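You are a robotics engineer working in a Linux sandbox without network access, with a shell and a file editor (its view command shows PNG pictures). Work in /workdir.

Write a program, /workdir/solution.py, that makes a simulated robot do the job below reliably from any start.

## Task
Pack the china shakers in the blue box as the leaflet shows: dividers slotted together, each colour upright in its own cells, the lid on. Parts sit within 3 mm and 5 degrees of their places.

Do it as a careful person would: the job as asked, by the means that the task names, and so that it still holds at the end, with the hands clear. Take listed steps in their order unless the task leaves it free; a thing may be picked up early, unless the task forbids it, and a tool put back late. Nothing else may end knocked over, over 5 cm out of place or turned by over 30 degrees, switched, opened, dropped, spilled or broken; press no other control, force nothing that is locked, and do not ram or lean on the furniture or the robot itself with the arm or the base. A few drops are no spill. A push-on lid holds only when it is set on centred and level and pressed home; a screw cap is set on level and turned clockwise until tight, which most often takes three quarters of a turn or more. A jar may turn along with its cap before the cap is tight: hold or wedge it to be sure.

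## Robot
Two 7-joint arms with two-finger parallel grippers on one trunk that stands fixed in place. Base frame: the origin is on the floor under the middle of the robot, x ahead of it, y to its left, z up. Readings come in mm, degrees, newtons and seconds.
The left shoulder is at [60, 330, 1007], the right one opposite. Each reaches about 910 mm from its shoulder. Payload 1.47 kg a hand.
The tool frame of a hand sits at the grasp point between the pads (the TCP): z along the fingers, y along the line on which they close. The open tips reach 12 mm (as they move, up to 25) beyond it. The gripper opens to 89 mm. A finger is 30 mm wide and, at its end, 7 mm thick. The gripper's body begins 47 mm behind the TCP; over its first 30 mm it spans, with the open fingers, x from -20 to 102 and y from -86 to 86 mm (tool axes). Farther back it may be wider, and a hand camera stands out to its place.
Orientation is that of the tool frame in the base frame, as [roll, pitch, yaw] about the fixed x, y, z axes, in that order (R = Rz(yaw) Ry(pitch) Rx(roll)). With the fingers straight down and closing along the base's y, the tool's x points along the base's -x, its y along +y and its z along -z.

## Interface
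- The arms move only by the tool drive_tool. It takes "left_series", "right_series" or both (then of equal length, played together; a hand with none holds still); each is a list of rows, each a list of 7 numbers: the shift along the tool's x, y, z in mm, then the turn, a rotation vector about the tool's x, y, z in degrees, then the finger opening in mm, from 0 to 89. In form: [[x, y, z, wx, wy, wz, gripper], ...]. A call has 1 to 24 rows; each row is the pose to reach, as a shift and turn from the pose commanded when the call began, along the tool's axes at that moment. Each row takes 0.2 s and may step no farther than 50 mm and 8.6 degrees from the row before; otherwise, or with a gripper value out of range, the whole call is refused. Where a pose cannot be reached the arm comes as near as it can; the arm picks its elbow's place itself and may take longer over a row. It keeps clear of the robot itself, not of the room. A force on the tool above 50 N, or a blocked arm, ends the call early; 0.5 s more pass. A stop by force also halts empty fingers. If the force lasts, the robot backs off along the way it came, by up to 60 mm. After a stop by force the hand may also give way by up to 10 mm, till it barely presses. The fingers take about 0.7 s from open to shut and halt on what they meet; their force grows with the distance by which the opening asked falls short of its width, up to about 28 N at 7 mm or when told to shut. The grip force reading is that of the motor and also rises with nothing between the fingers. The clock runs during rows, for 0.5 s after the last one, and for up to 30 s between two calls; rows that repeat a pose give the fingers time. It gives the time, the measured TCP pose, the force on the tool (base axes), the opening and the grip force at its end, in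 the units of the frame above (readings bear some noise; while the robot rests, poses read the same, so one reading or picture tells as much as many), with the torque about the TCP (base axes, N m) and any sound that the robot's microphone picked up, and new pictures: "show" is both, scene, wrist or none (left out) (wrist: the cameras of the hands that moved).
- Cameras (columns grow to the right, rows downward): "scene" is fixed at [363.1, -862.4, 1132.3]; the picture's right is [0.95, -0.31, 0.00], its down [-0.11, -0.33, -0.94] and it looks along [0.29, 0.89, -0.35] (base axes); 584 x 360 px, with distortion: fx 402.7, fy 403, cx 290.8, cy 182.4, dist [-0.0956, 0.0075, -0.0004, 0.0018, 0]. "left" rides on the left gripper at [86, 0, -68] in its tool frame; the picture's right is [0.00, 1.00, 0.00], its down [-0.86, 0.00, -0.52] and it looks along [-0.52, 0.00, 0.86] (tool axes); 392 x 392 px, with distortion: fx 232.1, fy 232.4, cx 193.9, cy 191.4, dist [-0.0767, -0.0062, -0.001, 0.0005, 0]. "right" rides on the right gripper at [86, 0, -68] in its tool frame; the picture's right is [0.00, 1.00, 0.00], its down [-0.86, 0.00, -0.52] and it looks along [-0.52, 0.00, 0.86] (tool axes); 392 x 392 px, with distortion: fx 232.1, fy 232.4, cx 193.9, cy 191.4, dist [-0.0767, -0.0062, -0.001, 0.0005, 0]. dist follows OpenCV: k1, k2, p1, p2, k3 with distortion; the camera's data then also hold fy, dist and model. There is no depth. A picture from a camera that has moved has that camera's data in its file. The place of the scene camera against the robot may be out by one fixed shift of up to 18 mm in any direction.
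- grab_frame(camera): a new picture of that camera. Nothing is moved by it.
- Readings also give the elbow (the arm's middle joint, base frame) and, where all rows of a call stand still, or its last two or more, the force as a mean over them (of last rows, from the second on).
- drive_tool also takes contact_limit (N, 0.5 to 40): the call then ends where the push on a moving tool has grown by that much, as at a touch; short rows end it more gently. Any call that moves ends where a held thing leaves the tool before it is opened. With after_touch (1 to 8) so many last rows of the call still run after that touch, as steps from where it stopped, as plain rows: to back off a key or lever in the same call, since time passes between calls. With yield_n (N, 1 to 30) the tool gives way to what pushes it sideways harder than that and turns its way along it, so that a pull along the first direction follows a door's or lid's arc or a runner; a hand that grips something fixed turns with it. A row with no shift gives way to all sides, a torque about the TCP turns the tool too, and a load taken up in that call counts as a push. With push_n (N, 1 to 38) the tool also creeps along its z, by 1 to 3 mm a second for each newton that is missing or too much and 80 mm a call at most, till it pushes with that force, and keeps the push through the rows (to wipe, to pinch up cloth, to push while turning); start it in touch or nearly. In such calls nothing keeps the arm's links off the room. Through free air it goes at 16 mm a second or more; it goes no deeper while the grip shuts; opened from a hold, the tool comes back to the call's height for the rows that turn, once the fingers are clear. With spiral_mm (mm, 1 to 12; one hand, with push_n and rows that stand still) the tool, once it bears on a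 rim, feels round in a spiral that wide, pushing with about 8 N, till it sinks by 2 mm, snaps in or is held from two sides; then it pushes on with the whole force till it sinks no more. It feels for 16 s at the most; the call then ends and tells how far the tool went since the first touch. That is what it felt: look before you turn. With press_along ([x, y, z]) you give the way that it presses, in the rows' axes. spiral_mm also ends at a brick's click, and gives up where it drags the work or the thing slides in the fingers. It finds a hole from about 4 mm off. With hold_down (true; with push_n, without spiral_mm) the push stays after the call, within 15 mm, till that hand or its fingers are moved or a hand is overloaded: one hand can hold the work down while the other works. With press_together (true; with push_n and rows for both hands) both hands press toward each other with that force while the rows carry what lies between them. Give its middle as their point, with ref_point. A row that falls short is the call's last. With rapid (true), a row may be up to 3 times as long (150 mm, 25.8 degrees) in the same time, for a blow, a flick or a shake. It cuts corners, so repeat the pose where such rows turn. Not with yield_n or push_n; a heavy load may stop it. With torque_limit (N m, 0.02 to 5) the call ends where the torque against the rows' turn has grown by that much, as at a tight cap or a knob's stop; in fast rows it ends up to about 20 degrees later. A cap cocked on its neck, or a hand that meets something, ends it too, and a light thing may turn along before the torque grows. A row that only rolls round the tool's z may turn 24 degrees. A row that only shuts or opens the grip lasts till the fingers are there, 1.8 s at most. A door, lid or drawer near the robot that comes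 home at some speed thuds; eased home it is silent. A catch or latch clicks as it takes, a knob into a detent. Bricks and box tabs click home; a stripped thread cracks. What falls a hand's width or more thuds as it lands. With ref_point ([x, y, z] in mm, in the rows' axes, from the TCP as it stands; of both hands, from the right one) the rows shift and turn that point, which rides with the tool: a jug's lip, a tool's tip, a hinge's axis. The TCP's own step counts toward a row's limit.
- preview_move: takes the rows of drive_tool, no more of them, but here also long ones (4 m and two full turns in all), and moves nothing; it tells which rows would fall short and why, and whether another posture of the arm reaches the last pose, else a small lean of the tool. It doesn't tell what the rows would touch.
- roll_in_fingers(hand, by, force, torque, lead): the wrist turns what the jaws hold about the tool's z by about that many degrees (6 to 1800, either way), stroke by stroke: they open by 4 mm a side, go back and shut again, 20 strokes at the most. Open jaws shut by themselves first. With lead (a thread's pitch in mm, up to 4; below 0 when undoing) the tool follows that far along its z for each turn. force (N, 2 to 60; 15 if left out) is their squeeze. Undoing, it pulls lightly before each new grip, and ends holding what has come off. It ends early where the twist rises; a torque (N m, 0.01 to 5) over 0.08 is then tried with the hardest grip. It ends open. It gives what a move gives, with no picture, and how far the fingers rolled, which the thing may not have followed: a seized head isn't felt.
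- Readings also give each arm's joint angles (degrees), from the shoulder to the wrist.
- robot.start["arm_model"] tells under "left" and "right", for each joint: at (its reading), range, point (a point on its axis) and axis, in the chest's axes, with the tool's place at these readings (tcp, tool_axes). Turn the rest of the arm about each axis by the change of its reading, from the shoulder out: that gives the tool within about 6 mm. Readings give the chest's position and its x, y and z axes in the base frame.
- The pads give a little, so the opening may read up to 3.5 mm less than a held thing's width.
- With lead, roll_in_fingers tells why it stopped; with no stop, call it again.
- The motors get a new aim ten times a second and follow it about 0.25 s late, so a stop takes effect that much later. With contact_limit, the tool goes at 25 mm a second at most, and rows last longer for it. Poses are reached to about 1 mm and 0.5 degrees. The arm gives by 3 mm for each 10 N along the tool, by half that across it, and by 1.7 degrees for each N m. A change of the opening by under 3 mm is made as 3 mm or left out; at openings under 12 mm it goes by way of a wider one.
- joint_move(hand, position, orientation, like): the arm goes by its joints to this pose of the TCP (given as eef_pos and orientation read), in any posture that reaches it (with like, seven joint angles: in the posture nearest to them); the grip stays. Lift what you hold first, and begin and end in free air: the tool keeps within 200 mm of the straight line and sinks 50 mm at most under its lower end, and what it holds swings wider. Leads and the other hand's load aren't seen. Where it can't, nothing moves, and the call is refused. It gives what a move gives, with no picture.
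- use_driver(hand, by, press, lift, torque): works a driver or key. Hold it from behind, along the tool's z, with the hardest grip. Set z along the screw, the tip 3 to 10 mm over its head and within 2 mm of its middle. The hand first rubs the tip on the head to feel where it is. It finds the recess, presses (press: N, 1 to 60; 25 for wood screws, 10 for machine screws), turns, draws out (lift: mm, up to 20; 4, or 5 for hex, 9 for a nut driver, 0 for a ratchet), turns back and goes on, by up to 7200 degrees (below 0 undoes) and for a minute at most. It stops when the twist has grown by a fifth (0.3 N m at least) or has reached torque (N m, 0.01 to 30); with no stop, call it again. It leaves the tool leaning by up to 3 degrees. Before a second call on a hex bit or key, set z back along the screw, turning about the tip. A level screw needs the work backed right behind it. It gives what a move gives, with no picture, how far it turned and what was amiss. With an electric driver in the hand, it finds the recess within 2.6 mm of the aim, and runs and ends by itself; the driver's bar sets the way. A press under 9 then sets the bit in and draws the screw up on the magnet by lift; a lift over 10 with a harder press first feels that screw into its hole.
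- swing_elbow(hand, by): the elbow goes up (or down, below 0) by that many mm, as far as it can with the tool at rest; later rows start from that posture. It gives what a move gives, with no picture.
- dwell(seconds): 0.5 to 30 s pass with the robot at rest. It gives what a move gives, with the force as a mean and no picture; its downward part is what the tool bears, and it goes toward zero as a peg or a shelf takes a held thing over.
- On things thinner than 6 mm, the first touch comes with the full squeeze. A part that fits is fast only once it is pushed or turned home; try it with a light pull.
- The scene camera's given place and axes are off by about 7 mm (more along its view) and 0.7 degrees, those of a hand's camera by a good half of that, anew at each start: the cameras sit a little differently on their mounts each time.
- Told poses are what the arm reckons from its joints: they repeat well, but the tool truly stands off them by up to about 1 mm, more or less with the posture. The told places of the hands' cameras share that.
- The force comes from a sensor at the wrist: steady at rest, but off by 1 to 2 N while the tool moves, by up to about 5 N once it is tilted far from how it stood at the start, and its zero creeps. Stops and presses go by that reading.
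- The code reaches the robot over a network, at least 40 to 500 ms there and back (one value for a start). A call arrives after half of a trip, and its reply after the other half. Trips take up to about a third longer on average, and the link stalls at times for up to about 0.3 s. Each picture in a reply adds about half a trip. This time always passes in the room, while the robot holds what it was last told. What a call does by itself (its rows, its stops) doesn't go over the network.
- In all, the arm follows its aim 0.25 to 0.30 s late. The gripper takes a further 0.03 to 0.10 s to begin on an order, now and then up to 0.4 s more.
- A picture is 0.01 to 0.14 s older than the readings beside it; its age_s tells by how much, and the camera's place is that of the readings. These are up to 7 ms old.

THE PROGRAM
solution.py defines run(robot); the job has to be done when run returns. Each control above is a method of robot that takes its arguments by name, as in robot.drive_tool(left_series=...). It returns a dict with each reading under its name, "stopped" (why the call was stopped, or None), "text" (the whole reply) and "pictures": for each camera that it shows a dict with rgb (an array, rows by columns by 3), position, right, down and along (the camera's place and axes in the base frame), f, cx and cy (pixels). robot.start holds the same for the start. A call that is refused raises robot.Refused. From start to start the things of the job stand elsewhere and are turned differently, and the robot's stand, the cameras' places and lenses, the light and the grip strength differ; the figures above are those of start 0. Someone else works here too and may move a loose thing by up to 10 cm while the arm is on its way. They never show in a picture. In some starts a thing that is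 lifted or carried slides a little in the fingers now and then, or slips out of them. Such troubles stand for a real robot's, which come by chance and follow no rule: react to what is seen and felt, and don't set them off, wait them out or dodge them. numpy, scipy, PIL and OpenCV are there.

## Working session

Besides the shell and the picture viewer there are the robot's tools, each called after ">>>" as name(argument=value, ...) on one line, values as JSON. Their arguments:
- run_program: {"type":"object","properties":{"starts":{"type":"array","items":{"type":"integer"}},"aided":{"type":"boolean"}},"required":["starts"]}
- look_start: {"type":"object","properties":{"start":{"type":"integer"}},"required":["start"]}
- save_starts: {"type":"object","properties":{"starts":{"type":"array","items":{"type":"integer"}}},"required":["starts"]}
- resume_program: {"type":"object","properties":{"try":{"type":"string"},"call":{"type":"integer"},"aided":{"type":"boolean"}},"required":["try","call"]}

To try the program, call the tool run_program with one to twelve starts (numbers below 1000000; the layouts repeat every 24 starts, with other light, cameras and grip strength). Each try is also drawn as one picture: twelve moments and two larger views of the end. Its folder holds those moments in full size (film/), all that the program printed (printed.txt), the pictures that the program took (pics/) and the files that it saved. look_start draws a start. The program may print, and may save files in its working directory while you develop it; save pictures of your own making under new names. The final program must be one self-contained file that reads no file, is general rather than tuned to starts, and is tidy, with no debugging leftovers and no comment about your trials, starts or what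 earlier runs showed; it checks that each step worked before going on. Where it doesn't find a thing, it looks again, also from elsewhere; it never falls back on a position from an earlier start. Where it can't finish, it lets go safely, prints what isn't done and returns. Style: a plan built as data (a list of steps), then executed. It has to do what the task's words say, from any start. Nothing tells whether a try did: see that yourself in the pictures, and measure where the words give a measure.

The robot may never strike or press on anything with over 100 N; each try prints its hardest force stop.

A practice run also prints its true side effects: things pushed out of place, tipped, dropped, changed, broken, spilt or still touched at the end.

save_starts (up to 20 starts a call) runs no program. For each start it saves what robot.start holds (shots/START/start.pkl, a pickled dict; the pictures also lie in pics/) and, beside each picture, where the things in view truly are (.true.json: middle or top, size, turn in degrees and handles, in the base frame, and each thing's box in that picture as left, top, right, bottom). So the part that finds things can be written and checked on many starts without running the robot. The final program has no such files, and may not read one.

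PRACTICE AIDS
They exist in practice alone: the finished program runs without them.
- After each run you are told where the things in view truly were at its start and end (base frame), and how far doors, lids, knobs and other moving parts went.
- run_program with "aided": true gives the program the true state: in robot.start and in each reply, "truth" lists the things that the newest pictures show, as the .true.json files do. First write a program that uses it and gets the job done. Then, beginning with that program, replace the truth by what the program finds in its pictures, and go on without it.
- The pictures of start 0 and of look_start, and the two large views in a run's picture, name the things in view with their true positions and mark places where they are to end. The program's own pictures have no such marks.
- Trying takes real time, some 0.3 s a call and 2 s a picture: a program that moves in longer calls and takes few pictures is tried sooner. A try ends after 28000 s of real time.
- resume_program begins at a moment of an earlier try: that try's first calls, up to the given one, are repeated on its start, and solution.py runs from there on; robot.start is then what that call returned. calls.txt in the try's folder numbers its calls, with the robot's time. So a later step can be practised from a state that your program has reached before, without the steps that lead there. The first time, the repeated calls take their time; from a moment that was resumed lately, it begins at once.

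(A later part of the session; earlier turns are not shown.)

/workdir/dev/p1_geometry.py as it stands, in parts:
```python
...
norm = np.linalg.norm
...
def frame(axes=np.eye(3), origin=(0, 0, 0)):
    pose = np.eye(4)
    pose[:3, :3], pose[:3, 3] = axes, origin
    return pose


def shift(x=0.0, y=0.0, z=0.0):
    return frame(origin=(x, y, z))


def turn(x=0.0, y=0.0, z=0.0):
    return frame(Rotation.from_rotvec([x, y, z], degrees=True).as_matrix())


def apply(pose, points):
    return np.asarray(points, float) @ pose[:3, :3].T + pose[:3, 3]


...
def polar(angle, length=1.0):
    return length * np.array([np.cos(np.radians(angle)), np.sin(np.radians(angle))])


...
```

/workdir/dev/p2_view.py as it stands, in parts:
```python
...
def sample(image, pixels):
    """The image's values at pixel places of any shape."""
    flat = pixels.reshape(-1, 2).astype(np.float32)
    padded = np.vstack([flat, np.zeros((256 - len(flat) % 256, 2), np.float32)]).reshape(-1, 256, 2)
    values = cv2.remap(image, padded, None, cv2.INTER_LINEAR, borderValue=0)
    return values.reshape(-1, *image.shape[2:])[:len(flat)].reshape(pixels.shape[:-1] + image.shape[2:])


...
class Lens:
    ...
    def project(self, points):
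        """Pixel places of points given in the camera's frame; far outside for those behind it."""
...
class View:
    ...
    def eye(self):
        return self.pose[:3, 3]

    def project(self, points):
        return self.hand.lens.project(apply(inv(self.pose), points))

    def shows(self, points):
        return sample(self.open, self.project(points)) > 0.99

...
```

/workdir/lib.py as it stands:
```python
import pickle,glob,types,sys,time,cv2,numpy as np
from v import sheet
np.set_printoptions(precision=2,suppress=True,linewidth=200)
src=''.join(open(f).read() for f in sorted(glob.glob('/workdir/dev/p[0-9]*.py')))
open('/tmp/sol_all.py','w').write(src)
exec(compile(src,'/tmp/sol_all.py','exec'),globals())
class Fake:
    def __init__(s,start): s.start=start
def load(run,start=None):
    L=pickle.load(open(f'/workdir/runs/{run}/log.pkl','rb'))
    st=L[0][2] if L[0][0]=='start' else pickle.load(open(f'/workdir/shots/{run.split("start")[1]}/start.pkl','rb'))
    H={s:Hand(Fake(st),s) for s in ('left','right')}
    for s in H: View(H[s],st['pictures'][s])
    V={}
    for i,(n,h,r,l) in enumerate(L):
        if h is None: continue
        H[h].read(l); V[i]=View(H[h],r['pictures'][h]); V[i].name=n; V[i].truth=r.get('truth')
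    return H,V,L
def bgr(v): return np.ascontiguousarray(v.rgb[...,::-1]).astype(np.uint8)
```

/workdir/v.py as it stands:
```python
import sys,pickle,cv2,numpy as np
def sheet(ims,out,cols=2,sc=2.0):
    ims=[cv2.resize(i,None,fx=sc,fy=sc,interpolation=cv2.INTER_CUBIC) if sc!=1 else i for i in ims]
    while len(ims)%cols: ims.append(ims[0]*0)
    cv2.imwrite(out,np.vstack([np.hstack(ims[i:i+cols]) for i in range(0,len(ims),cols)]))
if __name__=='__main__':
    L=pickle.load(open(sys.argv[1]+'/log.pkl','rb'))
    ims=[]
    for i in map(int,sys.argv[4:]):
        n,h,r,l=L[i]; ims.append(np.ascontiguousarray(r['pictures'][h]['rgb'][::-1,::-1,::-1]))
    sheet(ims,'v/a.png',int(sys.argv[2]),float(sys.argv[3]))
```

>>> run_program(starts=[24,25,26,27,28,29,30,31,32,33,34,35], aided=true)

```text
start 24: the program ran to its end; ended at 105 s after 48 calls; force stops 0; side effects: none; picture: runs/010_start24/film.png
truly, at the start (base frame, mm): blue shaker box middle [685.0, 63.0, 763.0], turned 86.0 degrees; long divider middle [770.0, -221.0, 768.0], turned -91.0 degrees; long divider middle [803.0, -222.0, 768.0], turned -91.0 degrees; short divider middle [554.0, 385.0, 768.0], turned -82.0 degrees; short divider middle [584.0, 389.0, 768.0], turned -82.0 degrees; short divider middle [614.0, 393.0, 768.0], turned -82.0 degrees; red china shaker middle [647.0, -318.0, 779.0], turned -91.0 degrees; red china shaker middle [499.0, -78.0, 759.0], turned 84.0 degrees; yellow china shaker middle [712.0, -253.0, 779.0], turned -91.0 degrees; yellow china shaker middle [868.0, -199.0, 771.0], turned -88.0 degrees; blue china shaker middle [584.0, -250.0, 779.0], turned -91.0 degrees; blue china shaker middle [715.0, -121.0, 779.0], turned -91.0 degrees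; green china shaker middle [652.0, -150.0, 779.0], turned 161.0 degrees; green china shaker middle [726.0, -344.0, 779.0], turned -169.0 degrees; white china shaker middle [574.0, -180.0, 779.0], turned 158.0 degrees; white china shaker middle [648.0, -252.0, 779.0], turned -91.0 degrees
truly, at the end (base frame, mm): blue shaker box middle [685.0, 63.0, 763.0], turned 86.0 degrees; long divider middle [770.0, -221.0, 768.0], turned -91.0 degrees; long divider middle [803.0, -222.0, 768.0], turned -91.0 degrees; short divider middle [554.0, 385.0, 768.0], turned -82.0 degrees; short divider middle [584.0, 389.0, 768.0], turned -82.0 degrees; short divider middle [614.0, 393.0, 768.0], turned -82.0 degrees; red china shaker middle [647.0, -318.0, 779.0], turned -91.0 degrees; red china shaker middle [499.0, -78.0, 759.0], turned 84.0 degrees; yellow china shaker middle [712.0, -253.0, 779.0], turned -91.0 degrees; yellow china shaker middle [868.0, -199.0, 771.0], turned -88.0 degrees; blue china shaker middle [584.0, -250.0, 779.0], turned -91.0 degrees; blue china shaker middle [715.0, -121.0, 779.0], turned -91.0 degrees; green china shaker middle [652.0, -150.0, 779.0], turned 161.0 degrees; green china shaker middle [726.0, -344.0, 779.0], turned -169.0 degrees; white china shaker middle [574.0, -180.0, 779.0], turned 158.0 degrees; white china shaker middle [648.0, -252.0, 779.0], turned -91.0 degrees
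the right hand did not arrive (14 mm, 8 degrees off)

start 25: the program ran to its end; ended at 96 s after 46 calls; force stops 0; side effects: none; picture: runs/010_start25/film.png
truly, at the start (base frame, mm): blue shaker box middle [639.0, 73.0, 763.0], turned 15.0 degrees; long divider middle [765.0, -220.0, 768.0], turned -90.0 degrees; long divider middle [798.0, -220.0, 768.0], turned -90.0 degrees; short divider middle [559.0, 349.0, 768.0], turned -80.0 degrees; short divider middle [589.0, 354.0, 768.0], turned -80.0 degrees; short divider middle [618.0, 359.0, 768.0], turned -80.0 degrees; red china shaker middle [653.0, -302.0, 779.0], turned 174.0 degrees; red china shaker middle [562.0, -94.0, 779.0], turned -54.0 degrees; yellow china shaker middle [721.0, -278.0, 779.0], turned -175.0 degrees; yellow china shaker middle [858.0, -177.0, 771.0], turned -68.0 degrees; blue china shaker middle [554.0, -259.0, 779.0], turned 119.0 degrees; blue china shaker middle [776.0, -33.0, 755.0], turned 179.0 degrees; green china shaker middle [644.0, -98.0, 779.0], turned 159.0 degrees; green china shaker middle [870.0, -256.0, 771.0], turned -169.0 degrees; white china shaker middle [580.0, -187.0, 779.0], turned -90.0 degrees; white china shaker middle [721.0, -340.0, 779.0], turned 58.0 degrees
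truly, at the end (base frame, mm): blue shaker box middle [639.0, 73.0, 763.0], turned 15.0 degrees; long divider middle [765.0, -220.0, 768.0], turned -90.0 degrees; long divider middle [798.0, -220.0, 768.0], turned -90.0 degrees; short divider middle [559.0, 349.0, 768.0], turned -80.0 degrees; short divider middle [589.0, 354.0, 768.0], turned -80.0 degrees; short divider middle [618.0, 359.0, 768.0], turned -80.0 degrees; red china shaker middle [653.0, -302.0, 779.0], turned 174.0 degrees; red china shaker middle [562.0, -94.0, 779.0], turned -54.0 degrees; yellow china shaker middle [721.0, -278.0, 779.0], turned -175.0 degrees; yellow china shaker middle [858.0, -177.0, 771.0], turned -68.0 degrees; blue china shaker middle [554.0, -259.0, 779.0], turned 119.0 degrees; blue china shaker middle [776.0, -33.0, 755.0], turned 179.0 degrees; green china shaker middle [644.0, -98.0, 779.0], turned 159.0 degrees; green china shaker middle [870.0, -256.0, 771.0], turned -169.0 degrees; white china shaker middle [580.0, -187.0, 779.0], turned -90.0 degrees; white china shaker middle [721.0, -340.0, 779.0], turned 58.0 degrees
the right hand did not arrive (11 mm, 5 degrees off)

start 26: the program ran to its end; ended at 210 s after 138 calls; force stops 0; side effects: none; picture: runs/010_start26/film.png
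truly, at the start (base frame, mm): blue shaker box middle [465.0, 467.0, 763.0], turned 159.0 degrees; long divider middle [752.0, 307.0, 768.0], turned -44.0 degrees; long divider middle [775.0, 330.0, 768.0], turned -44.0 degrees; short divider middle [181.0, 605.0, 768.0], turned -48.0 degrees; short divider middle [204.0, 625.0, 768.0], turned -48.0 degrees; short divider middle [226.0, 645.0, 768.0], turned -48.0 degrees; red china shaker middle [739.0, 151.0, 779.0], turned -44.0 degrees; red china shaker middle [512.0, 251.0, 779.0], turned -51.0 degrees; yellow china shaker middle [748.0, 261.0, 779.0], turned -131.0 degrees; yellow china shaker middle [825.0, 399.0, 771.0], turned -33.0 degrees; blue china shaker middle [647.0, 151.0, 779.0], turned -44.0 degrees; blue china shaker middle [596.0, 365.0, 775.0], turned 51.0 degrees; green china shaker middle [597.0, 289.0, 779.0], turned -44.0 degrees; green china shaker middle [801.0, 181.0, 779.0], turned 48.0 degrees; white china shaker middle [599.0, 197.0, 779.0], turned -44.0 degrees; white china shaker middle [691.0, 197.0, 779.0], turned -44.0 degrees
truly, at the end (base frame, mm): blue shaker box middle [465.0, 467.0, 763.0], turned 159.0 degrees; long divider middle [752.0, 307.0, 768.0], turned -44.0 degrees; long divider middle [775.0, 330.0, 768.0], turned -44.0 degrees; short divider middle [181.0, 605.0, 768.0], turned -48.0 degrees; short divider middle [204.0, 625.0, 768.0], turned -48.0 degrees; short divider middle [226.0, 645.0, 768.0], turned -48.0 degrees; red china shaker middle [739.0, 151.0, 779.0], turned -44.0 degrees; red china shaker middle [512.0, 252.0, 779.0], turned -51.0 degrees; yellow china shaker middle [748.0, 261.0, 779.0], turned -131.0 degrees; yellow china shaker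 middle [825.0, 399.0, 771.0], turned -33.0 degrees; blue china shaker middle [648.0, 150.0, 779.0], turned -44.0 degrees; blue china shaker middle [596.0, 365.0, 775.0], turned 51.0 degrees; green china shaker middle [595.0, 288.0, 779.0], turned -44.0 degrees; green china shaker middle [801.0, 181.0, 779.0], turned 48.0 degrees; white china shaker middle [600.0, 196.0, 779.0], turned -44.0 degrees; white china shaker middle [691.0, 197.0, 779.0], turned -44.0 degrees

start 27: the program ran to its end; ended at 189 s after 140 calls; force stops 0; side effects: none; picture: runs/010_start27/film.png
truly, at the start (base frame, mm): blue shaker box middle [647.0, 79.0, 763.0], turned 92.0 degrees; long divider middle [743.0, -229.0, 768.0], turned -94.0 degrees; long divider middle [776.0, -231.0, 768.0], turned -94.0 degrees; short divider middle [560.0, 390.0, 768.0], turned -90.0 degrees; short divider middle [590.0, 390.0, 768.0], turned -90.0 degrees; short divider middle [620.0, 390.0, 768.0], turned -90.0 degrees; red china shaker middle [875.0, -305.0, 771.0], turned 172.0 degrees; red china shaker middle [546.0, -109.0, 779.0], turned 109.0 degrees; yellow china shaker middle [684.0, -258.0, 779.0], turned -94.0 degrees; yellow china shaker middle [625.0, -187.0, 779.0], turned -94.0 degrees; blue china shaker middle [538.0, -237.0, 779.0], turned -104.0 degrees; blue china shaker middle [717.0, -73.0, 775.0], turned -65.0 degrees; green china shaker middle [612.0, -98.0, 779.0], turned -9.0 degrees; green china shaker middle [679.0, -323.0, 779.0], turned -94.0 degrees; white china shaker middle [561.0, -182.0, 779.0], turned -94.0 degrees; white china shaker middle [596.0, -295.0, 779.0], turned -133.0 degrees
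truly, at the end (base frame, mm): blue shaker box middle [647.0, 79.0, 763.0], turned 92.0 degrees; long divider middle [743.0, -229.0, 768.0], turned -94.0 degrees; long divider middle [776.0, -231.0, 768.0], turned -94.0 degrees; short divider middle [560.0, 390.0, 768.0], turned -90.0 degrees; short divider middle [590.0, 390.0, 768.0], turned -90.0 degrees; short divider middle [620.0, 390.0, 768.0], turned -90.0 degrees; red china shaker middle [875.0, -305.0, 771.0], turned 172.0 degrees; red china shaker middle [546.0, -108.0, 779.0], turned 108.0 degrees; yellow china shaker middle [683.0, -257.0, 779.0], turned -94.0 degrees; yellow china shaker middle [626.0, -185.0, 779.0], turned -95.0 degrees; blue china shaker middle [538.0, -237.0, 779.0], turned -105.0 degrees; blue china shaker middle [717.0, -73.0, 775.0], turned -65.0 degrees; green china shaker middle [612.0, -99.0, 779.0], turned -5.0 degrees; green china shaker middle [679.0, -323.0, 779.0], turned -94.0 degrees; white china shaker middle [561.0, -182.0, 779.0], turned -94.0 degrees; white china shaker middle [596.0, -295.0, 779.0], turned -133.0 degrees

start 28: the program ran to its end; ended at 195 s after 142 calls; force stops 0; side effects: none; picture: runs/010_start28/film.png
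truly, at the start (base frame, mm): blue shaker box middle [637.0, 84.0, 763.0], turned -165.0 degrees; long divider middle [747.0, -195.0, 768.0], turned -84.0 degrees; long divider middle [780.0, -192.0, 768.0], turned -84.0 degrees; short divider middle [567.0, 389.0, 768.0], turned -91.0 degrees; short divider middle [597.0, 389.0, 768.0], turned -91.0 degrees; short divider middle [627.0, 388.0, 768.0], turned -91.0 degrees; red china shaker middle [846.0, -308.0, 771.0], turned -109.0 degrees; red china shaker middle [553.0, -114.0, 779.0], turned -84.0 degrees; yellow china shaker middle [694.0, -233.0, 779.0], turned -84.0 degrees; yellow china shaker middle [861.0, -231.0, 771.0], turned 39.0 degrees; blue china shaker middle [566.0, -246.0, 779.0], turned -84.0 degrees; blue china shaker middle [689.0, -70.0, 779.0], turned -110.0 degrees; green china shaker middle [617.0, -108.0, 779.0], turned -84.0 degrees; green china shaker middle [700.0, -299.0, 779.0], turned -84.0 degrees; white china shaker middle [560.0, -180.0, 779.0], turned -84.0 degrees; white china shaker middle [630.0, -240.0, 779.0], turned -84.0 degrees
truly, at the end (base frame, mm): blue shaker box middle [637.0, 84.0, 763.0], turned -165.0 degrees; long divider middle [747.0, -195.0, 768.0], turned -84.0 degrees; long divider middle [780.0, -191.0, 768.0], turned -84.0 degrees; short divider middle [567.0, 389.0, 768.0], turned -91.0 degrees; short divider middle [597.0, 389.0, 768.0], turned -91.0 degrees; short divider middle [627.0, 388.0, 768.0], turned -91.0 degrees; red china shaker middle [846.0, -308.0, 771.0], turned -109.0 degrees; red china shaker middle [554.0, -114.0, 779.0], turned -84.0 degrees; yellow china shaker middle [694.0, -233.0, 779.0], turned -85.0 degrees; yellow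 china shaker middle [861.0, -231.0, 771.0], turned 39.0 degrees; blue china shaker middle [566.0, -247.0, 779.0], turned -84.0 degrees; blue china shaker middle [690.0, -69.0, 779.0], turned -110.0 degrees; green china shaker middle [616.0, -109.0, 779.0], turned -84.0 degrees; green china shaker middle [700.0, -299.0, 779.0], turned -84.0 degrees; white china shaker middle [560.0, -180.0, 779.0], turned -84.0 degrees; white china shaker middle [630.0, -240.0, 779.0], turned -84.0 degrees

start 29: the program ran to its end; ended at 204 s after 145 calls; force stops 0; side effects: none; picture: runs/010_start29/film.png
truly, at the start (base frame, mm): blue shaker box middle [656.0, 80.0, 763.0], turned -30.0 degrees; long divider middle [757.0, -227.0, 768.0], turned -91.0 degrees; long divider middle [790.0, -228.0, 768.0], turned -91.0 degrees; short divider middle [560.0, 376.0, 768.0], turned -88.0 degrees; short divider middle [590.0, 376.0, 768.0], turned -88.0 degrees; short divider middle [620.0, 377.0, 768.0], turned -88.0 degrees; red china shaker middle [634.0, -323.0, 779.0], turned -91.0 degrees; red china shaker middle [575.0, -123.0, 779.0], turned -91.0 degrees; yellow china shaker middle [840.0, -272.0, 771.0], turned 83.0 degrees; yellow china shaker middle [637.0, -191.0, 779.0], turned -91.0 degrees; blue china shaker middle [571.0, -255.0, 779.0], turned -91.0 degrees; blue china shaker middle [703.0, -127.0, 779.0], turned -91.0 degrees; green china shaker middle [639.0, -125.0, 779.0], turned -91.0 degrees; green china shaker middle [716.0, -250.0, 779.0], turned 69.0 degrees; white china shaker middle [573.0, -189.0, 779.0], turned -91.0 degrees; white china shaker middle [718.0, -183.0, 779.0], turned -4.0 degrees
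truly, at the end (base frame, mm): blue shaker box middle [656.0, 80.0, 763.0], turned -30.0 degrees; long divider middle [757.0, -227.0, 768.0], turned -91.0 degrees; long divider middle [790.0, -228.0, 768.0], turned -91.0 degrees; short divider middle [560.0, 376.0, 768.0], turned -88.0 degrees; short divider middle [590.0, 376.0, 768.0], turned -88.0 degrees; short divider middle [620.0, 377.0, 768.0], turned -88.0 degrees; red china shaker middle [634.0, -323.0, 779.0], turned -92.0 degrees; red china shaker middle [575.0, -123.0, 779.0], turned -92.0 degrees; yellow china shaker middle [840.0, -272.0, 771.0], turned 83.0 degrees; yellow china shaker middle [637.0, -190.0, 779.0], turned -91.0 degrees; blue china shaker middle [572.0, -255.0, 779.0], turned -91.0 degrees; blue china shaker middle [702.0, -126.0, 779.0], turned -91.0 degrees; green china shaker middle [638.0, -125.0, 779.0], turned -91.0 degrees; green china shaker middle [716.0, -250.0, 779.0], turned 69.0 degrees; white china shaker middle [573.0, -190.0, 779.0], turned -91.0 degrees; white china shaker middle [718.0, -183.0, 779.0], turned -3.0 degrees

start 30: the program ran to its end; ended at 115 s after 49 calls; force stops 0; side effects: none; picture: runs/010_start30/film.png
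truly, at the start (base frame, mm): blue shaker box middle [711.0, 89.0, 763.0], turned 81.0 degrees; long divider middle [765.0, -220.0, 768.0], turned -90.0 degrees; long divider middle [798.0, -220.0, 768.0], turned -90.0 degrees; short divider middle [567.0, 378.0, 768.0], turned -89.0 degrees; short divider middle [597.0, 378.0, 768.0], turned -89.0 degrees; short divider middle [627.0, 378.0, 768.0], turned -89.0 degrees; red china shaker middle [644.0, -319.0, 779.0], turned -90.0 degrees; red china shaker middle [580.0, -121.0, 779.0], turned -90.0 degrees; yellow china shaker middle [869.0, -259.0, 771.0], turned -111.0 degrees; yellow china shaker middle [638.0, -222.0, 779.0], turned 52.0 degrees; blue china shaker middle [534.0, -260.0, 775.0], turned 7.0 degrees; blue china shaker middle [708.0, -121.0, 779.0], turned -90.0 degrees; green china shaker middle [644.0, -121.0, 779.0], turned -90.0 degrees; green china shaker middle [708.0, -319.0, 779.0], turned -90.0 degrees; white china shaker middle [580.0, -187.0, 779.0], turned -90.0 degrees; white china shaker middle [728.0, -261.0, 779.0], turned -96.0 degrees
truly, at the end (base frame, mm): blue shaker box middle [711.0, 89.0, 763.0], turned 81.0 degrees; long divider middle [765.0, -220.0, 768.0], turned -90.0 degrees; long divider middle [798.0, -220.0, 768.0], turned -90.0 degrees; short divider middle [567.0, 378.0, 768.0], turned -89.0 degrees; short divider middle [597.0, 378.0, 768.0], turned -89.0 degrees; short divider middle [627.0, 378.0, 768.0], turned -89.0 degrees; red china shaker middle [644.0, -319.0, 779.0], turned -90.0 degrees; red china shaker middle [580.0, -121.0, 779.0], turned -90.0 degrees; yellow china shaker middle [869.0, -259.0, 771.0], turned -111.0 degrees; yellow china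 shaker middle [638.0, -222.0, 779.0], turned 52.0 degrees; blue china shaker middle [534.0, -260.0, 775.0], turned 7.0 degrees; blue china shaker middle [708.0, -121.0, 779.0], turned -90.0 degrees; green china shaker middle [644.0, -121.0, 779.0], turned -90.0 degrees; green china shaker middle [708.0, -319.0, 779.0], turned -90.0 degrees; white china shaker middle [580.0, -187.0, 779.0], turned -90.0 degrees; white china shaker middle [728.0, -261.0, 779.0], turned -96.0 degrees
the right hand did not arrive (12 mm, 7 degrees off)

start 31: the program ran to its end; ended at 92 s after 44 calls; force stops 0; side effects: none; picture: runs/010_start31/film.png
truly, at the start (base frame, mm): blue shaker box middle [658.0, 72.0, 763.0], turned -41.0 degrees; long divider middle [765.0, -220.0, 768.0], turned -90.0 degrees; long divider middle [798.0, -220.0, 768.0], turned -90.0 degrees; short divider middle [542.0, 360.0, 768.0], turned -87.0 degrees; short divider middle [572.0, 361.0, 768.0], turned -87.0 degrees; short divider middle [602.0, 363.0, 768.0], turned -87.0 degrees; red china shaker middle [641.0, -280.0, 779.0], turned -61.0 degrees; red china shaker middle [641.0, -353.0, 779.0], turned 146.0 degrees; yellow china shaker middle [723.0, -283.0, 779.0], turned 71.0 degrees; yellow china shaker middle [644.0, -187.0, 779.0], turned -90.0 degrees; blue china shaker middle [580.0, -253.0, 779.0], turned -90.0 degrees; blue china shaker middle [708.0, -121.0, 779.0], turned -90.0 degrees; green china shaker middle [650.0, -130.0, 779.0], turned 154.0 degrees; green china shaker middle [874.0, -161.0, 771.0], turned 65.0 degrees; white china shaker middle [580.0, -187.0, 779.0], turned -90.0 degrees; white china shaker middle [873.0, -260.0, 771.0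], turned 132.0 degrees
truly, at the end (base frame, mm): blue shaker box middle [658.0, 72.0, 763.0], turned -41.0 degrees; long divider middle [765.0, -220.0, 768.0], turned -90.0 degrees; long divider middle [798.0, -220.0, 768.0], turned -90.0 degrees; short divider middle [542.0, 360.0, 768.0], turned -87.0 degrees; short divider middle [572.0, 361.0, 768.0], turned -87.0 degrees; short divider middle [602.0, 363.0, 768.0], turned -87.0 degrees; red china shaker middle [641.0, -280.0, 779.0], turned -61.0 degrees; red china shaker middle [641.0, -353.0, 779.0], turned 146.0 degrees; yellow china shaker middle [723.0, -283.0, 779.0], turned 71.0 degrees; yellow china shaker middle [644.0, -187.0, 779.0], turned -90.0 degrees; blue china shaker middle [580.0, -253.0, 779.0], turned -90.0 degrees; blue china shaker middle [708.0, -121.0, 779.0], turned -90.0 degrees; green china shaker middle [650.0, -130.0, 779.0], turned 154.0 degrees; green china shaker middle [874.0, -161.0, 771.0], turned 65.0 degrees; white china shaker middle [580.0, -187.0, 779.0], turned -90.0 degrees; white china shaker middle [873.0, -260.0, 771.0], turned 132.0 degrees
the right hand did not arrive (9 mm, 5 degrees off)

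start 32: the program ran to its end; ended at 88 s after 44 calls; force stops 1, the hardest at 50 N; side effects: sh long0 is still touched; picture: runs/010_start32/film.png
truly, at the start (base frame, mm): blue shaker box middle [635.0, 94.0, 763.0], turned 122.0 degrees; long divider middle [748.0, -243.0, 768.0], turned -102.0 degrees; long divider middle [781.0, -250.0, 768.0], turned -102.0 degrees; short divider middle [553.0, 391.0, 768.0], turned -88.0 degrees; short divider middle [583.0, 392.0, 768.0], turned -88.0 degrees; short divider middle [613.0, 393.0, 768.0], turned -88.0 degrees; red china shaker middle [872.0, -252.0, 771.0], turned 9.0 degrees; red china shaker middle [539.0, -312.0, 779.0], turned 118.0 degrees; yellow china shaker middle [870.0, -320.0, 771.0], turned 14.0 degrees; yellow china shaker middle [636.0, -187.0, 779.0], turned -102.0 degrees; blue china shaker middle [549.0, -241.0, 779.0], turned -14.0 degrees; blue china shaker middle [712.0, -135.0, 779.0], turned -102.0 degrees; green china shaker middle [656.0, -93.0, 779.0], turned 141.0 degrees; green china shaker middle [621.0, -306.0, 779.0], turned -22.0 degrees; white china shaker middle [574.0, -174.0, 779.0], turned -102.0 degrees; white china shaker middle [623.0, -252.0, 779.0], turned -102.0 degrees
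truly, at the end (base frame, mm): blue shaker box middle [635.0, 94.0, 763.0], turned 122.0 degrees; long divider middle [744.0, -244.0, 782.0], turned -102.0 degrees; long divider middle [780.0, -250.0, 768.0], turned -102.0 degrees; short divider middle [553.0, 391.0, 768.0], turned -88.0 degrees; short divider middle [583.0, 392.0, 768.0], turned -88.0 degrees; short divider middle [613.0, 393.0, 768.0], turned -88.0 degrees; red china shaker middle [872.0, -252.0, 771.0], turned 9.0 degrees; red china shaker middle [539.0, -312.0, 779.0], turned 118.0 degrees; yellow china shaker middle [870.0, -320.0, 771.0], turned 14.0 degrees; yellow china shaker middle [636.0, -187.0, 779.0], turned -102.0 degrees; blue china shaker middle [548.0, -241.0, 779.0], turned -14.0 degrees; blue china shaker middle [712.0, -135.0, 779.0], turned -102.0 degrees; green china shaker middle [656.0, -93.0, 779.0], turned 141.0 degrees; green china shaker middle [621.0, -306.0, 779.0], turned -22.0 degrees; white china shaker middle [573.0, -174.0, 779.0], turned -102.0 degrees; white china shaker middle [623.0, -251.0, 779.0], turned -102.0 degrees
the right hand did not arrive (stopped in row 4 (right hand): the force on the tool passed its limit at 50 N (the readings are from after the stop); the commanded pose is now the measured one)

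start 33: the program ran to its end; ended at 200 s after 139 calls; force stops 0; side effects: none; picture: runs/010_start33/film.png
truly, at the start (base frame, mm): blue shaker box middle [635.0, 79.0, 763.0], turned 93.0 degrees; long divider middle [758.0, -244.0, 768.0], turned -94.0 degrees; long divider middle [791.0, -247.0, 768.0], turned -94.0 degrees; short divider middle [566.0, 369.0, 768.0], turned -87.0 degrees; short divider middle [595.0, 371.0, 768.0], turned -87.0 degrees; short divider middle [625.0, 373.0, 768.0], turned -87.0 degrees; red china shaker middle [630.0, -335.0, 779.0], turned -94.0 degrees; red china shaker middle [588.0, -104.0, 779.0], turned -82.0 degrees; yellow china shaker middle [708.0, -265.0, 779.0], turned -170.0 degrees; yellow china shaker middle [626.0, -190.0, 779.0], turned -163.0 degrees; blue china shaker middle [733.0, -52.0, 755.0], turned 163.0 degrees; blue china shaker middle [791.0, -92.0, 775.0], turned 77.0 degrees; green china shaker middle [658.0, -103.0, 779.0], turned -54.0 degrees; green china shaker middle [694.0, -339.0, 779.0], turned -94.0 degrees; white china shaker middle [552.0, -188.0, 779.0], turned 177.0 degrees; white china shaker middle [635.0, -269.0, 779.0], turned -94.0 degrees
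truly, at the end (base frame, mm): blue shaker box middle [635.0, 79.0, 763.0], turned 93.0 degrees; long divider middle [758.0, -244.0, 768.0], turned -94.0 degrees; long divider middle [792.0, -246.0, 768.0], turned -94.0 degrees; short divider middle [566.0, 369.0, 768.0], turned -87.0 degrees; short divider middle [595.0, 371.0, 768.0], turned -87.0 degrees; short divider middle [625.0, 373.0, 768.0], turned -87.0 degrees; red china shaker middle [631.0, -334.0, 779.0], turned -95.0 degrees; red china shaker middle [588.0, -104.0, 779.0], turned -82.0 degrees; yellow china shaker middle [710.0, -265.0, 779.0], turned -170.0 degrees; yellow china shaker middle [626.0, -189.0, 779.0], turned -160.0 degrees; blue china shaker middle [733.0, -52.0, 755.0], turned 163.0 degrees; blue china shaker middle [791.0, -91.0, 775.0], turned 77.0 degrees; green china shaker middle [657.0, -103.0, 779.0], turned -57.0 degrees; green china shaker middle [695.0, -339.0, 779.0], turned -94.0 degrees; white china shaker middle [552.0, -188.0, 779.0], turned 177.0 degrees; white china shaker middle [636.0, -269.0, 779.0], turned -94.0 degrees

start 34: the program ran to its end; ended at 93 s after 47 calls; force stops 0; side effects: none; picture: runs/010_start34/film.png
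truly, at the start (base frame, mm): blue shaker box middle [704.0, 62.0, 763.0], turned -65.0 degrees; long divider middle [765.0, -220.0, 768.0], turned -90.0 degrees; long divider middle [798.0, -220.0, 768.0], turned -90.0 degrees; short divider middle [564.0, 349.0, 768.0], turned -86.0 degrees; short divider middle [594.0, 351.0, 768.0], turned -86.0 degrees; short divider middle [624.0, 354.0, 768.0], turned -86.0 degrees; red china shaker middle [644.0, -319.0, 779.0], turned -90.0 degrees; red china shaker middle [532.0, -84.0, 775.0], turned -154.0 degrees; yellow china shaker middle [862.0, -194.0, 771.0], turned -44.0 degrees; yellow china shaker middle [870.0, -272.0, 771.0], turned -46.0 degrees; blue china shaker middle [580.0, -253.0, 779.0], turned -90.0 degrees; blue china shaker middle [708.0, -121.0, 779.0], turned -90.0 degrees; green china shaker middle [644.0, -147.0, 779.0], turned -59.0 degrees; green china shaker middle [708.0, -319.0, 779.0], turned -90.0 degrees; white china shaker middle [530.0, -194.0, 775.0], turned -119.0 degrees; white china shaker middle [650.0, -217.0, 779.0], turned 102.0 degrees
truly, at the end (base frame, mm): blue shaker box middle [704.0, 62.0, 763.0], turned -65.0 degrees; long divider middle [765.0, -220.0, 768.0], turned -90.0 degrees; long divider middle [798.0, -220.0, 768.0], turned -90.0 degrees; short divider middle [564.0, 349.0, 768.0], turned -86.0 degrees; short divider middle [594.0, 351.0, 768.0], turned -86.0 degrees; short divider middle [624.0, 354.0, 768.0], turned -86.0 degrees; red china shaker middle [644.0, -319.0, 779.0], turned -90.0 degrees; red china shaker middle [532.0, -84.0, 775.0], turned -154.0 degrees; yellow china shaker middle [862.0, -194.0, 771.0], turned -44.0 degrees; yellow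 china shaker middle [870.0, -272.0, 771.0], turned -46.0 degrees; blue china shaker middle [580.0, -253.0, 779.0], turned -90.0 degrees; blue china shaker middle [708.0, -121.0, 779.0], turned -90.0 degrees; green china shaker middle [644.0, -147.0, 779.0], turned -59.0 degrees; green china shaker middle [708.0, -319.0, 779.0], turned -90.0 degrees; white china shaker middle [530.0, -194.0, 775.0], turned -119.0 degrees; white china shaker middle [650.0, -217.0, 779.0], turned 102.0 degrees
the right hand did not arrive (12 mm, 7 degrees off)

start 35: the program ran to its end; ended at 105 s after 49 calls; force stops 0; side effects: none; picture: runs/010_start35/film.png
truly, at the start (base frame, mm): blue shaker box middle [644.0, 158.0, 763.0], turned -86.0 degrees; long divider middle [765.0, -170.0, 768.0], turned -90.0 degrees; long divider middle [798.0, -170.0, 768.0], turned -90.0 degrees; short divider middle [560.0, 440.0, 768.0], turned -90.0 degrees; short divider middle [590.0, 440.0, 768.0], turned -90.0 degrees; short divider middle [620.0, 440.0, 768.0], turned -90.0 degrees; red china shaker middle [696.0, -292.0, 779.0], turned -135.0 degrees; red china shaker middle [508.0, 2.0, 759.0], turned -131.0 degrees; yellow china shaker middle [708.0, -203.0, 779.0], turned -90.0 degrees; yellow china shaker middle [644.0, -137.0, 779.0], turned -90.0 degrees; blue china shaker middle [566.0, -219.0, 779.0], turned -100.0 degrees; blue china shaker middle [703.0, -47.0, 779.0], turned -66.0 degrees; green china shaker middle [656.0, 21.0, 756.0], turned 144.0 degrees; green china shaker middle [854.0, -161.0, 771.0], turned 51.0 degrees; white china shaker middle [795.0, -353.0, 757.0], turned 6.0 degrees; white china shaker middle [644.0, -203.0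, 779.0], turned -90.0 degrees
truly, at the end (base frame, mm): blue shaker box middle [644.0, 158.0, 763.0], turned -86.0 degrees; long divider middle [765.0, -170.0, 768.0], turned -90.0 degrees; long divider middle [798.0, -170.0, 768.0], turned -90.0 degrees; short divider middle [560.0, 440.0, 768.0], turned -90.0 degrees; short divider middle [590.0, 440.0, 768.0], turned -90.0 degrees; short divider middle [620.0, 440.0, 768.0], turned -90.0 degrees; red china shaker middle [696.0, -292.0, 779.0], turned -135.0 degrees; red china shaker middle [508.0, 2.0, 759.0], turned -131.0 degrees; yellow china shaker middle [708.0, -203.0, 779.0], turned -90.0 degrees; yellow china shaker middle [644.0, -137.0, 779.0], turned -90.0 degrees; blue china shaker middle [566.0, -219.0, 779.0], turned -100.0 degrees; blue china shaker middle [703.0, -47.0, 779.0], turned -66.0 degrees; green china shaker middle [656.0, 21.0, 756.0], turned 144.0 degrees; green china shaker middle [854.0, -161.0, 771.0], turned 51.0 degrees; white china shaker middle [795.0, -353.0, 757.0], turned 6.0 degrees; white china shaker middle [644.0, -203.0, 779.0], turned -90.0 degrees
the right hand did not arrive (17 mm, 8 degrees off)
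```

```bash
cd /workdir; cat runs/010_start24/dbg.txt; for s in 26 27 28 29 33; do echo == $s; grep -c -E '^[0-9]+ ' runs/010_start$s/dbg.txt; grep -v -E '^[0-9]+ ' runs/010_start$s/dbg.txt; done; tail -5 runs/010_start24/calls.txt | cut -c1-300; python3 - <<'E'
import pickle
for s in (24,25,27,32,35):
    L=pickle.load(open(f'runs/010_start{s}/log.pkl','rb'))
    for n,h,r,l in L[-2:] if s!=27 else [x for x in L if x[0]=='lift'][:3]: print(s,n,l['right_eef_pos'],l['right_orientation'],l['right_joint angles'])
E
```

```text
0 205 left [ 705.  193. 1030.] 0 [20. -4.] 5.3
1 304 left [ 549.  434. 1030.] 0 [20.  4.] 13.2
2 256 left [ 594.  -58. 1030.] 0 [ 16. -12.] 16.0
3 189 left [ 705.  467. 1030.] 0 [20.  4.] 19.7
4 140 right [ 720. -330. 1030.] 0 [20. -0.] 10.6
5 90 right [ 706. -193. 1030.] 0 [5. 1.] 28.8
6 60 right [ 594.   58. 1030.] 100 [16. 12.] 30.8
7 54 left [ 720.  330. 1030.] 0 [ 5. -0.] 26.4
8 56 left [ 640.  330. 1030.] -100 [20.  0.] 42.9
9 39 left [ 705.  467. 1030.] 100 [5. 1.] 46.8
10 31 right [ 640. -330. 1030.] -100 [5. 0.] 40.5
11 28 right [ 640. -330. 1030.] 100 [5. 0.] 61.7
12 16 right [ 663.  -62. 1030.] 0 [5. 2.] 68.9
the right hand did not arrive (14 mm, 8 degrees off)
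== 26
16
long divider t=96.5 gap 2.9 | 2.9 [-0.   0.2  0.2] 0 | 2.9 [-0.1 -0.5 -0.2] 0 | 2.9 [-0.2  0.9 -0.7] 0 | 2.9 [-0.6  0.4 -0.4] 0
red china shaker t=116.7 gap 23.9 | 23.9 [-0.7 -0.2  1.4] 1 | 23.9 [-0.8 -0.6  0.6] 1 | 23.9 [-0.9 -0.3  0.6] 1 | 23.9 [-0.7  0.5  0.3] 1
blue china shaker t=137.2 gap 23.6 | 23.6 [-0.   0.6  0.1] 0 | 23.6 [ 0.1 -0.2 -0.1] 0 | 23.6 [0.2 0.5 0.6] 0 | 23.6 [-0.2  0.2  0.6] 0
green china shaker t=157.3 gap 22.0 | 22.0 [-1.3  0.4 -0.3] 1 | 22.0 [-0.7  0.7 -0.7] 1 | 22.0 [-1.1  0.4  0.1] 1 | 22.0 [-0.7  0.9 -0.4] 1
white china shaker t=176.8 gap 29.5 | 29.5 [ 0.3 -0.3  0.3] 0 | 29.5 [0.4 0.6 0.5] 0 | 29.5 [-0.4 -0.1  0.7] 0 | 29.5 [0.7 0.5 0. ] 0
white china shaker t=196.3 gap 30.1 | 30.1 [ 1.  -0.  -0.5] 0 | 30.1 [0.  0.4 0. ] 0 | 30.1 [ 0.5 -0.1 -0.4] 0 | 30.1 [ 0.3  0.2 -0.6] 0
== 27
12
long divider t=95.2 gap 3.3 | 2.9 [ 0.4 -0.3  0.8] 0 | 2.9 [-0.1 -0.8  0.5] 0 | 2.9 [-0.4 -0.4  0.4] 0 | 2.9 [ 0.   0.3 -0.2] 0
red china shaker t=113.1 gap 24.0 | 24.0 [-0.1 -0.5 -0.4] 1 | 24.0 [ 0.   0.1 -0.2] 1 | 24.0 [-0.1 -0.6 -0.3] 1 | 24.0 [-0.7 -0.6 -0.2] 1
yellow china shaker t=129.4 gap 28.8 | 28.8 [-1.1 -0.4  0.1] 0 | 28.8 [-1.7 -0.2 -0.1] 0 | 28.8 [-1.1 -0.5 -0.2] 0 | 28.8 [-0.8 -0.6  0.6] 0
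yellow china shaker t=145.7 gap 28.8 | 28.8 [-0.4 -1.2  0. ] 1 | 28.8 [-0.7 -0.5  0.4] 1 | 28.8 [-0.4 -1.5 -0.4] 1 | 28.8 [-0.2 -1.4 -0.4] 1
blue china shaker t=161.5 gap 23.5 | 23.5 [-0.9 -0.7 -0.8] 1 | 23.5 [-1.1  0.1 -0.3] 1 | 23.5 [-0.4 -0.4 -0.8] 1 | 23.5 [-0.4 -0.2 -0.7] 1
green china shaker t=178.4 gap 22.0 | 22.0 [-1.5 -0.2  0.9] 1 | 22.0 [-1.7 -0.7  1.4] 1 | 22.0 [-0.5 -0.2  0.9] 1 | 21.6 [-0.1 -0.3  4.3] 0
== 28
13
long divider t=103.1 gap 3.1 | 2.9 [-0.1  0.1  0.4] 1 | 2.9 [0.2 0.4 0.6] 0 | 2.9 [-0.2  0.1 -0.1] 0 | 2.9 [-0.1  0.5 -1.6] 1
red china shaker t=120.1 gap 24.0 | 24.0 [ 0.4  0.5 -0.3] 1 | 24.0 [ 1.   0.7 -0.1] 0 | 24.0 [0.5 0.9 0.3] 0 | 24.0 [0.8 0.4 0.8] 0
yellow china shaker t=136.0 gap 28.8 | 28.8 [-1.2  0.8  0.8] 1 | 28.8 [-1.1 -0.3  0.8] 1 | 28.8 [-0.7  0.7  0.7] 0 | 28.8 [-0.8  0.6  0.6] 0
blue china shaker t=151.4 gap 24.0 | 24.0 [0.1 0.2 0.1] 0 | 24.0 [ 0.  -0.2  0.4] 0 | 24.0 [-0.8  0.1 -0. ] 0 | 24.0 [-0.5  0.3 -0.2] 0
blue china shaker t=167.8 gap 23.6 | 23.6 [ 0.6  0.7 -0.6] 1 | 23.6 [ 0.4  0.1 -0.2] 1 | 23.6 [-0.1 -0.2 -0.4] 1 | 23.6 [ 0.6  0.5 -0.6] 0
green china shaker t=183.8 gap 22.1 | 22.1 [-1.4  0.5  0.4] 1 | 22.1 [-1.5  0.4  0.7] 0 | 22.1 [-1.4  0.5  0.2] 1 | 22.1 [-1.3 -0.1  0.1] 1
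== 29
14
long divider t=110.0 gap 2.9 | 2.9 [ 0.2  0.  -0.8] 0 | 2.9 [ 0.3 -0.6 -1.2] 0 | 2.9 [-0.1  0.3 -1.4] 0 | 2.9 [ 0.  -0.3 -1.6] 0
red china shaker t=128.3 gap 24.1 | 24.1 [ 0.  -0.1  0.5] 0 | 24.1 [-0.8 -0.2 -0.5] 0 | 24.1 [-1.   0.  -0.1] 0 | 24.1 [-0.3  0.2 -0.2] 0
red china shaker t=144.8 gap 24.1 | 24.1 [-0.5  0.1 -0.3] 1 | 24.1 [-1.2  0.5  0. ] 1 | 24.1 [-0.2 -0.1 -0.1] 1 | 24.1 [-0.3 -0.1 -0.5] 1
yellow china shaker t=160.3 gap 29.2 | 29.2 [-0.1 -0.2  0.7] 0 | 29.2 [-0.8 -0.1 -0. ] 0 | 29.2 [-0.4  0.1  0.4] 0 | 29.2 [-0.7 -0.5  0.4] 0
blue china shaker t=175.8 gap 23.8 | 23.8 [ 0.1 -0.1  0.2] 0 | 23.8 [ 0.4 -0.1  0.4] 1 | 23.8 [ 0.2 -0.4  0.4] 0 | 23.8 [ 0.1 -0.3  0.6] 1
blue china shaker t=193.1 gap 24.1 | 24.1 [-1.  -0.2 -0.8] 1 | 24.1 [-1.5  0.2  0.5] 1 | 24.1 [ 0.1 -0.4 -0. ] 1 | 24.1 [-0.3 -0.7 -0.6] 1
== 33
12
long divider t=95.9 gap 3.1 | 3.1 [-1.2 -0.3 -0.7] 0 | 3.1 [-0.9 -0.7 -0.2] 0 | 3.1 [-0.5  0.3  0. ] 0 | 3.1 [-0.9 -0.2 -0.3] 0
red china shaker t=115.8 gap 23.9 | 23.9 [ 0.8 -0.8 -0.1] 1 | 23.9 [0.6 0.3 0.1] 0 | 23.9 [ 0.3 -0.3  0.6] 0 | 23.9 [ 0.4 -0.2  0.6] 1
red china shaker t=134.2 gap 23.9 | 23.9 [-0.  -0.5 -0.4] 1 | 23.9 [-0.2 -0.5  0.2] 1 | 23.9 [-0.4 -0.2  0.5] 1 | 23.9 [-0.2 -1.1  0.4] 1
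yellow china shaker t=152.4 gap 29.1 | 29.1 [ 1.6 -0.4  0.2] 0 | 29.1 [ 1.9 -0.6  0.2] 1 | 29.1 [ 1.4 -0.2  0.3] 1 | 29.1 [ 1.5 -0.4 -0. ] 1
yellow china shaker t=170.2 gap 29.1 | 28.9 [ 0.2 -0.2  2. ] 0 | 28.9 [-0.3 -0.   2.3] 0 | 28.9 [-0.5 -0.1  2.5] 0 | 28.9 [ 0.1 -0.4  2.3] 0
green china shaker t=187.8 gap 22.1 | 22.1 [ 0.1 -0.8  1.1] 0 | 21.6 [-0.6 -0.4  1.8] 0 | 21.6 [-0.5 -0.2  2.5] 0 | 21.6 [ 0.1 -0.6  2.1] 0
44 96.3 s drive_tool
45 96.4 s grab_frame
46 100.0 s drive_tool
47 100.1 s grab_frame
48 104.9 s drive_tool
24 box [623.7, 24.1, 933.7] [179.8, -25.4, 32.2] [-98.0, -41.5, 117.3, 97.3, 54.1, 44.0, -32.1]
24 box [620.9, 15.2, 930.4] [-155.2, 4.2, -67.0] [-92.7, -50.2, 106.0, 97.8, 66.6, 51.9, 61.8]
25 box [576.9, 30.3, 933.2] [-180.0, -25.2, 34.8] [53.5, 18.4, -19.8, 109.9, 11.9, 28.0, -8.0]
25 box [577.6, 25.2, 931.6] [-155.5, 4.3, -64.5] [70.1, 21.6, -38.4, 109.5, 25.5, 30.2, 82.6]
27 lift [742.6, -228.5, 830.8] [179.8, 0.2, 86.0] [7.8, 53.9, 1.3, 58.7, -1.3, 67.3, -77.0]
27 lift [743.4, -228.4, 850.8] [-179.8, 0.0, 86.0] [7.5, 53.6, 1.8, 55.8, -1.5, 70.8, -76.9]
27 lift [683.6, -238.5, 920.5] [180.0, -0.1, 46.2] [13.6, 34.1, -7.3, 77.6, 4.4, 68.5, -40.3]
32 lift [687.8, -250.2, 921.4] [179.7, 0.2, 38.1] [10.4, 34.7, -4.3, 76.4, 2.2, 69.1, -32.0]
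32 lift [729.0, -245.6, 921.0] [179.9, -0.1, 77.7] [5.5, 45.8, 3.1, 58.0, -2.2, 76.2, -69.6]
35 box [587.7, 111.6, 934.0] [179.7, -25.2, 39.9] [48.5, 28.2, -10.0, 94.3, 7.5, 32.9, -4.6]
35 box [588.3, 102.8, 931.5] [-155.8, 4.4, -59.1] [63.6, 30.5, -29.1, 94.4, 24.8, 35.5, 83.8]
```

```bash
cd /workdir && cat > t.py <<'E'
from lib import *
st=pickle.load(open('shots/1/start.pkl','rb'))
m=st['arm_model']['right']
for k,v in m.items(): print(k,np.array(v).tolist())
def fk(m,q):
    T=np.eye(4); pts=[]
    for p,a,at,x in zip(m['point'],m['axis'],m['at'],q):
        pts.append(apply(T,p)); T=T@shift(*p)@turn(*(np.array(a)*(x-at)))@shift(*-np.array(p))
    return T@frame(np.array(m['tool_axes']).T,m['tcp']),np.array(pts)
for j4 in (10,20,30,40,45,50,58,70):
    T,p=fk(m,[0,50,0,j4,0,60,0]); print(j4,norm(p[5]-p[1]),norm(p[4]-p[1]))
T,p=fk(m,[7.8, 53.9, 1.3, 58.7, -1.3, 67.3, -77.0]); print(T,p+[0,0,1007])
E
python3 t.py; head -30 runs/010_start24/calls.txt | tr '\n' ';'; ls runs/010_start24; cat runs/010_start24/printed.txt | head
```

```text
at [-53.41, -15.5, 8.27, 119.0, 2.12, 76.31, 133.93]
range [[-175.0, 175.0], [-116.0, 118.0], [-175.0, 175.0], [-3.0, 181.0], [-175.0, 175.0], [-95.0, 178.0], [-175.0, 175.0]]
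point [[60.0, -330.0, 0.0], [60.0, -330.0, 0.0], [13.3, -267.1, 282.4], [49.2, -302.8, 296.2], [295.5, -553.2, 290.7], [295.5, -553.2, 290.7], [348.2, -608.0, 193.7]]
axis [[0.0, 0.0, 1.0], [0.8029, 0.5961, 0.0], [-0.1593, 0.2145, 0.9637], [0.712, 0.7012, -0.0384], [0.6754, -0.6987, -0.236], [0.7186, 0.6954, -0.0024], [-0.0013, -0.0022, -1.0]]
slides [False, False, False, False, False, False, False]
tcp [348.0, -608.3, 43.9]
tool_axes [[-1.0, -0.0022, 0.0013], [-0.0022, 1.0, -0.0022], [-0.0013, -0.0022, -1.0]]
10 644.8307483547798 644.8307483547799
20 648.7090465218732 648.7090465218732
30 647.683619896041 647.683619896041
40 641.7624351546316 641.7624351546316
45 636.9788349516441 636.9788349516441
50 630.9915152680339 630.9915152680339
58 618.9380329941727 618.9380329941727
70 595.2730349869659 595.2730349869659
[[   0.07    1.      0.    742.68]
 [   1.     -0.07   -0.   -228.48]
 [  -0.      0.     -1.   -176.44]
 [   0.      0.      0.      1.  ]] [[  60.   -330.   1007.  ]
 [  60.   -330.   1007.  ]
 [ 294.59 -297.86 1179.69]
 [ 324.99 -292.5  1137.26]
 [ 667.08 -239.87 1077.27]
 [ 667.08 -239.87 1077.27]
 [ 742.31 -228.13  980.36]]
1 3.9 s joint_move;2 5.3 s drive_tool;3 9.1 s joint_move;4 10.6 s drive_tool;5 13.2 s drive_tool;6 13.4 s grab_frame;7 16.0 s drive_tool;8 16.3 s grab_frame;9 19.7 s drive_tool;10 19.9 s grab_frame;11 23.6 s drive_tool;12 23.8 s grab_frame;13 26.4 s drive_tool;14 28.8 s drive_tool;15 28.9 s grab_frame;16 30.8 s drive_tool;17 30.9 s grab_frame;18 35.3 s drive_tool;19 35.4 s grab_frame;20 40.5 s drive_tool;21 42.9 s drive_tool;22 43.0 s grab_frame;23 46.8 s drive_tool;24 47.0 s grab_frame;25 52.4 s drive_tool;26 54.5 s drive_tool;27 54.6 s grab_frame;28 58.4 s drive_tool;29 61.7 s drive_tool;30 61.8 s grab_frame;calls.txt
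dbg.txt
film
film.png
log.pkl
pics
printed.txt
solution.py
the right hand did not arrive (14 mm, 8 degrees off)
```

```bash
cd /workdir && cat >> lib.py <<'E'
def truths(L):
    T={}
    for n,h,r,l in L:
        if n=='lift': break
        for t in r.get('truth') or []:
            c=np.array(t['centre']); k=T.setdefault(t['name'],[])
            if all(norm(c-np.array(u['centre']))>12 for u in k): k.append(t)
    return T
E
cat > t.py <<'E'
from lib import *
import matplotlib; matplotlib.use('Agg'); import matplotlib.pyplot as plt
fig,ax=plt.subplots(2,2,figsize=(18,16)); ax=ax.ravel()
rng=np.random.default_rng(0)
col={'red':'r','yellow':'y','blue':'b','green':'g','white':'m','black':'k'}
for s in range(24,36):
    H,V,L=load(f'010_start{s}'); T=truths(L)
    print(s,{k[:5]:len(v) for k,v in T.items()})
    for v in V.values():
        if v.name=='lift': continue
        def add(P,c):
            P=P[v.shows(P)&(norm(P-v.eye,axis=1)<450)]; x=sample(v.shades,v.project(P))
            ax[0].plot(x[:,1],x[:,2],'.',c=c,ms=2); ax[1].plot(x[:,0],x[:,1],'.',c=c,ms=2); ax[2].plot(x[:,0],x[:,2],'.',c=c,ms=2); ax[3].plot(x[:,1],x[:,2],'.',c=c,ms=2)
        for k,ts in T.items():
            for t in ts:
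                c=np.array(t['centre'])
                if 'china' in k: add(c+rng.uniform(-6,6,(4,3))+[0,0,6*(t['tilt']<30)],col[k.split()[0]])
                elif 'box' in k: add(c+rng.uniform(-50,50,(8,3))*[1,1,0]+[0,0,22],'c')
                else: add(c+rng.uniform(-60,60,(3,1))*np.r_[polar(t['yaw']),0]+[0,0,5],'saddlebrown')
ax[3].set_xlim(-.5,.3); ax[3].set_ylim(-.5,.3)
for a in ax: a.grid()
plt.tight_layout(); plt.savefig('v/a.png',dpi=80)
E
python3 t.py
```

```text
Traceback (most recent call last):
  File "/workdir/t.py", line 2, in <module>
    import matplotlib; matplotlib.use('Agg'); import matplotlib.pyplot as plt
    ^^^^^^^^^^^^^^^^^
ModuleNotFoundError: No module named 'matplotlib'
```

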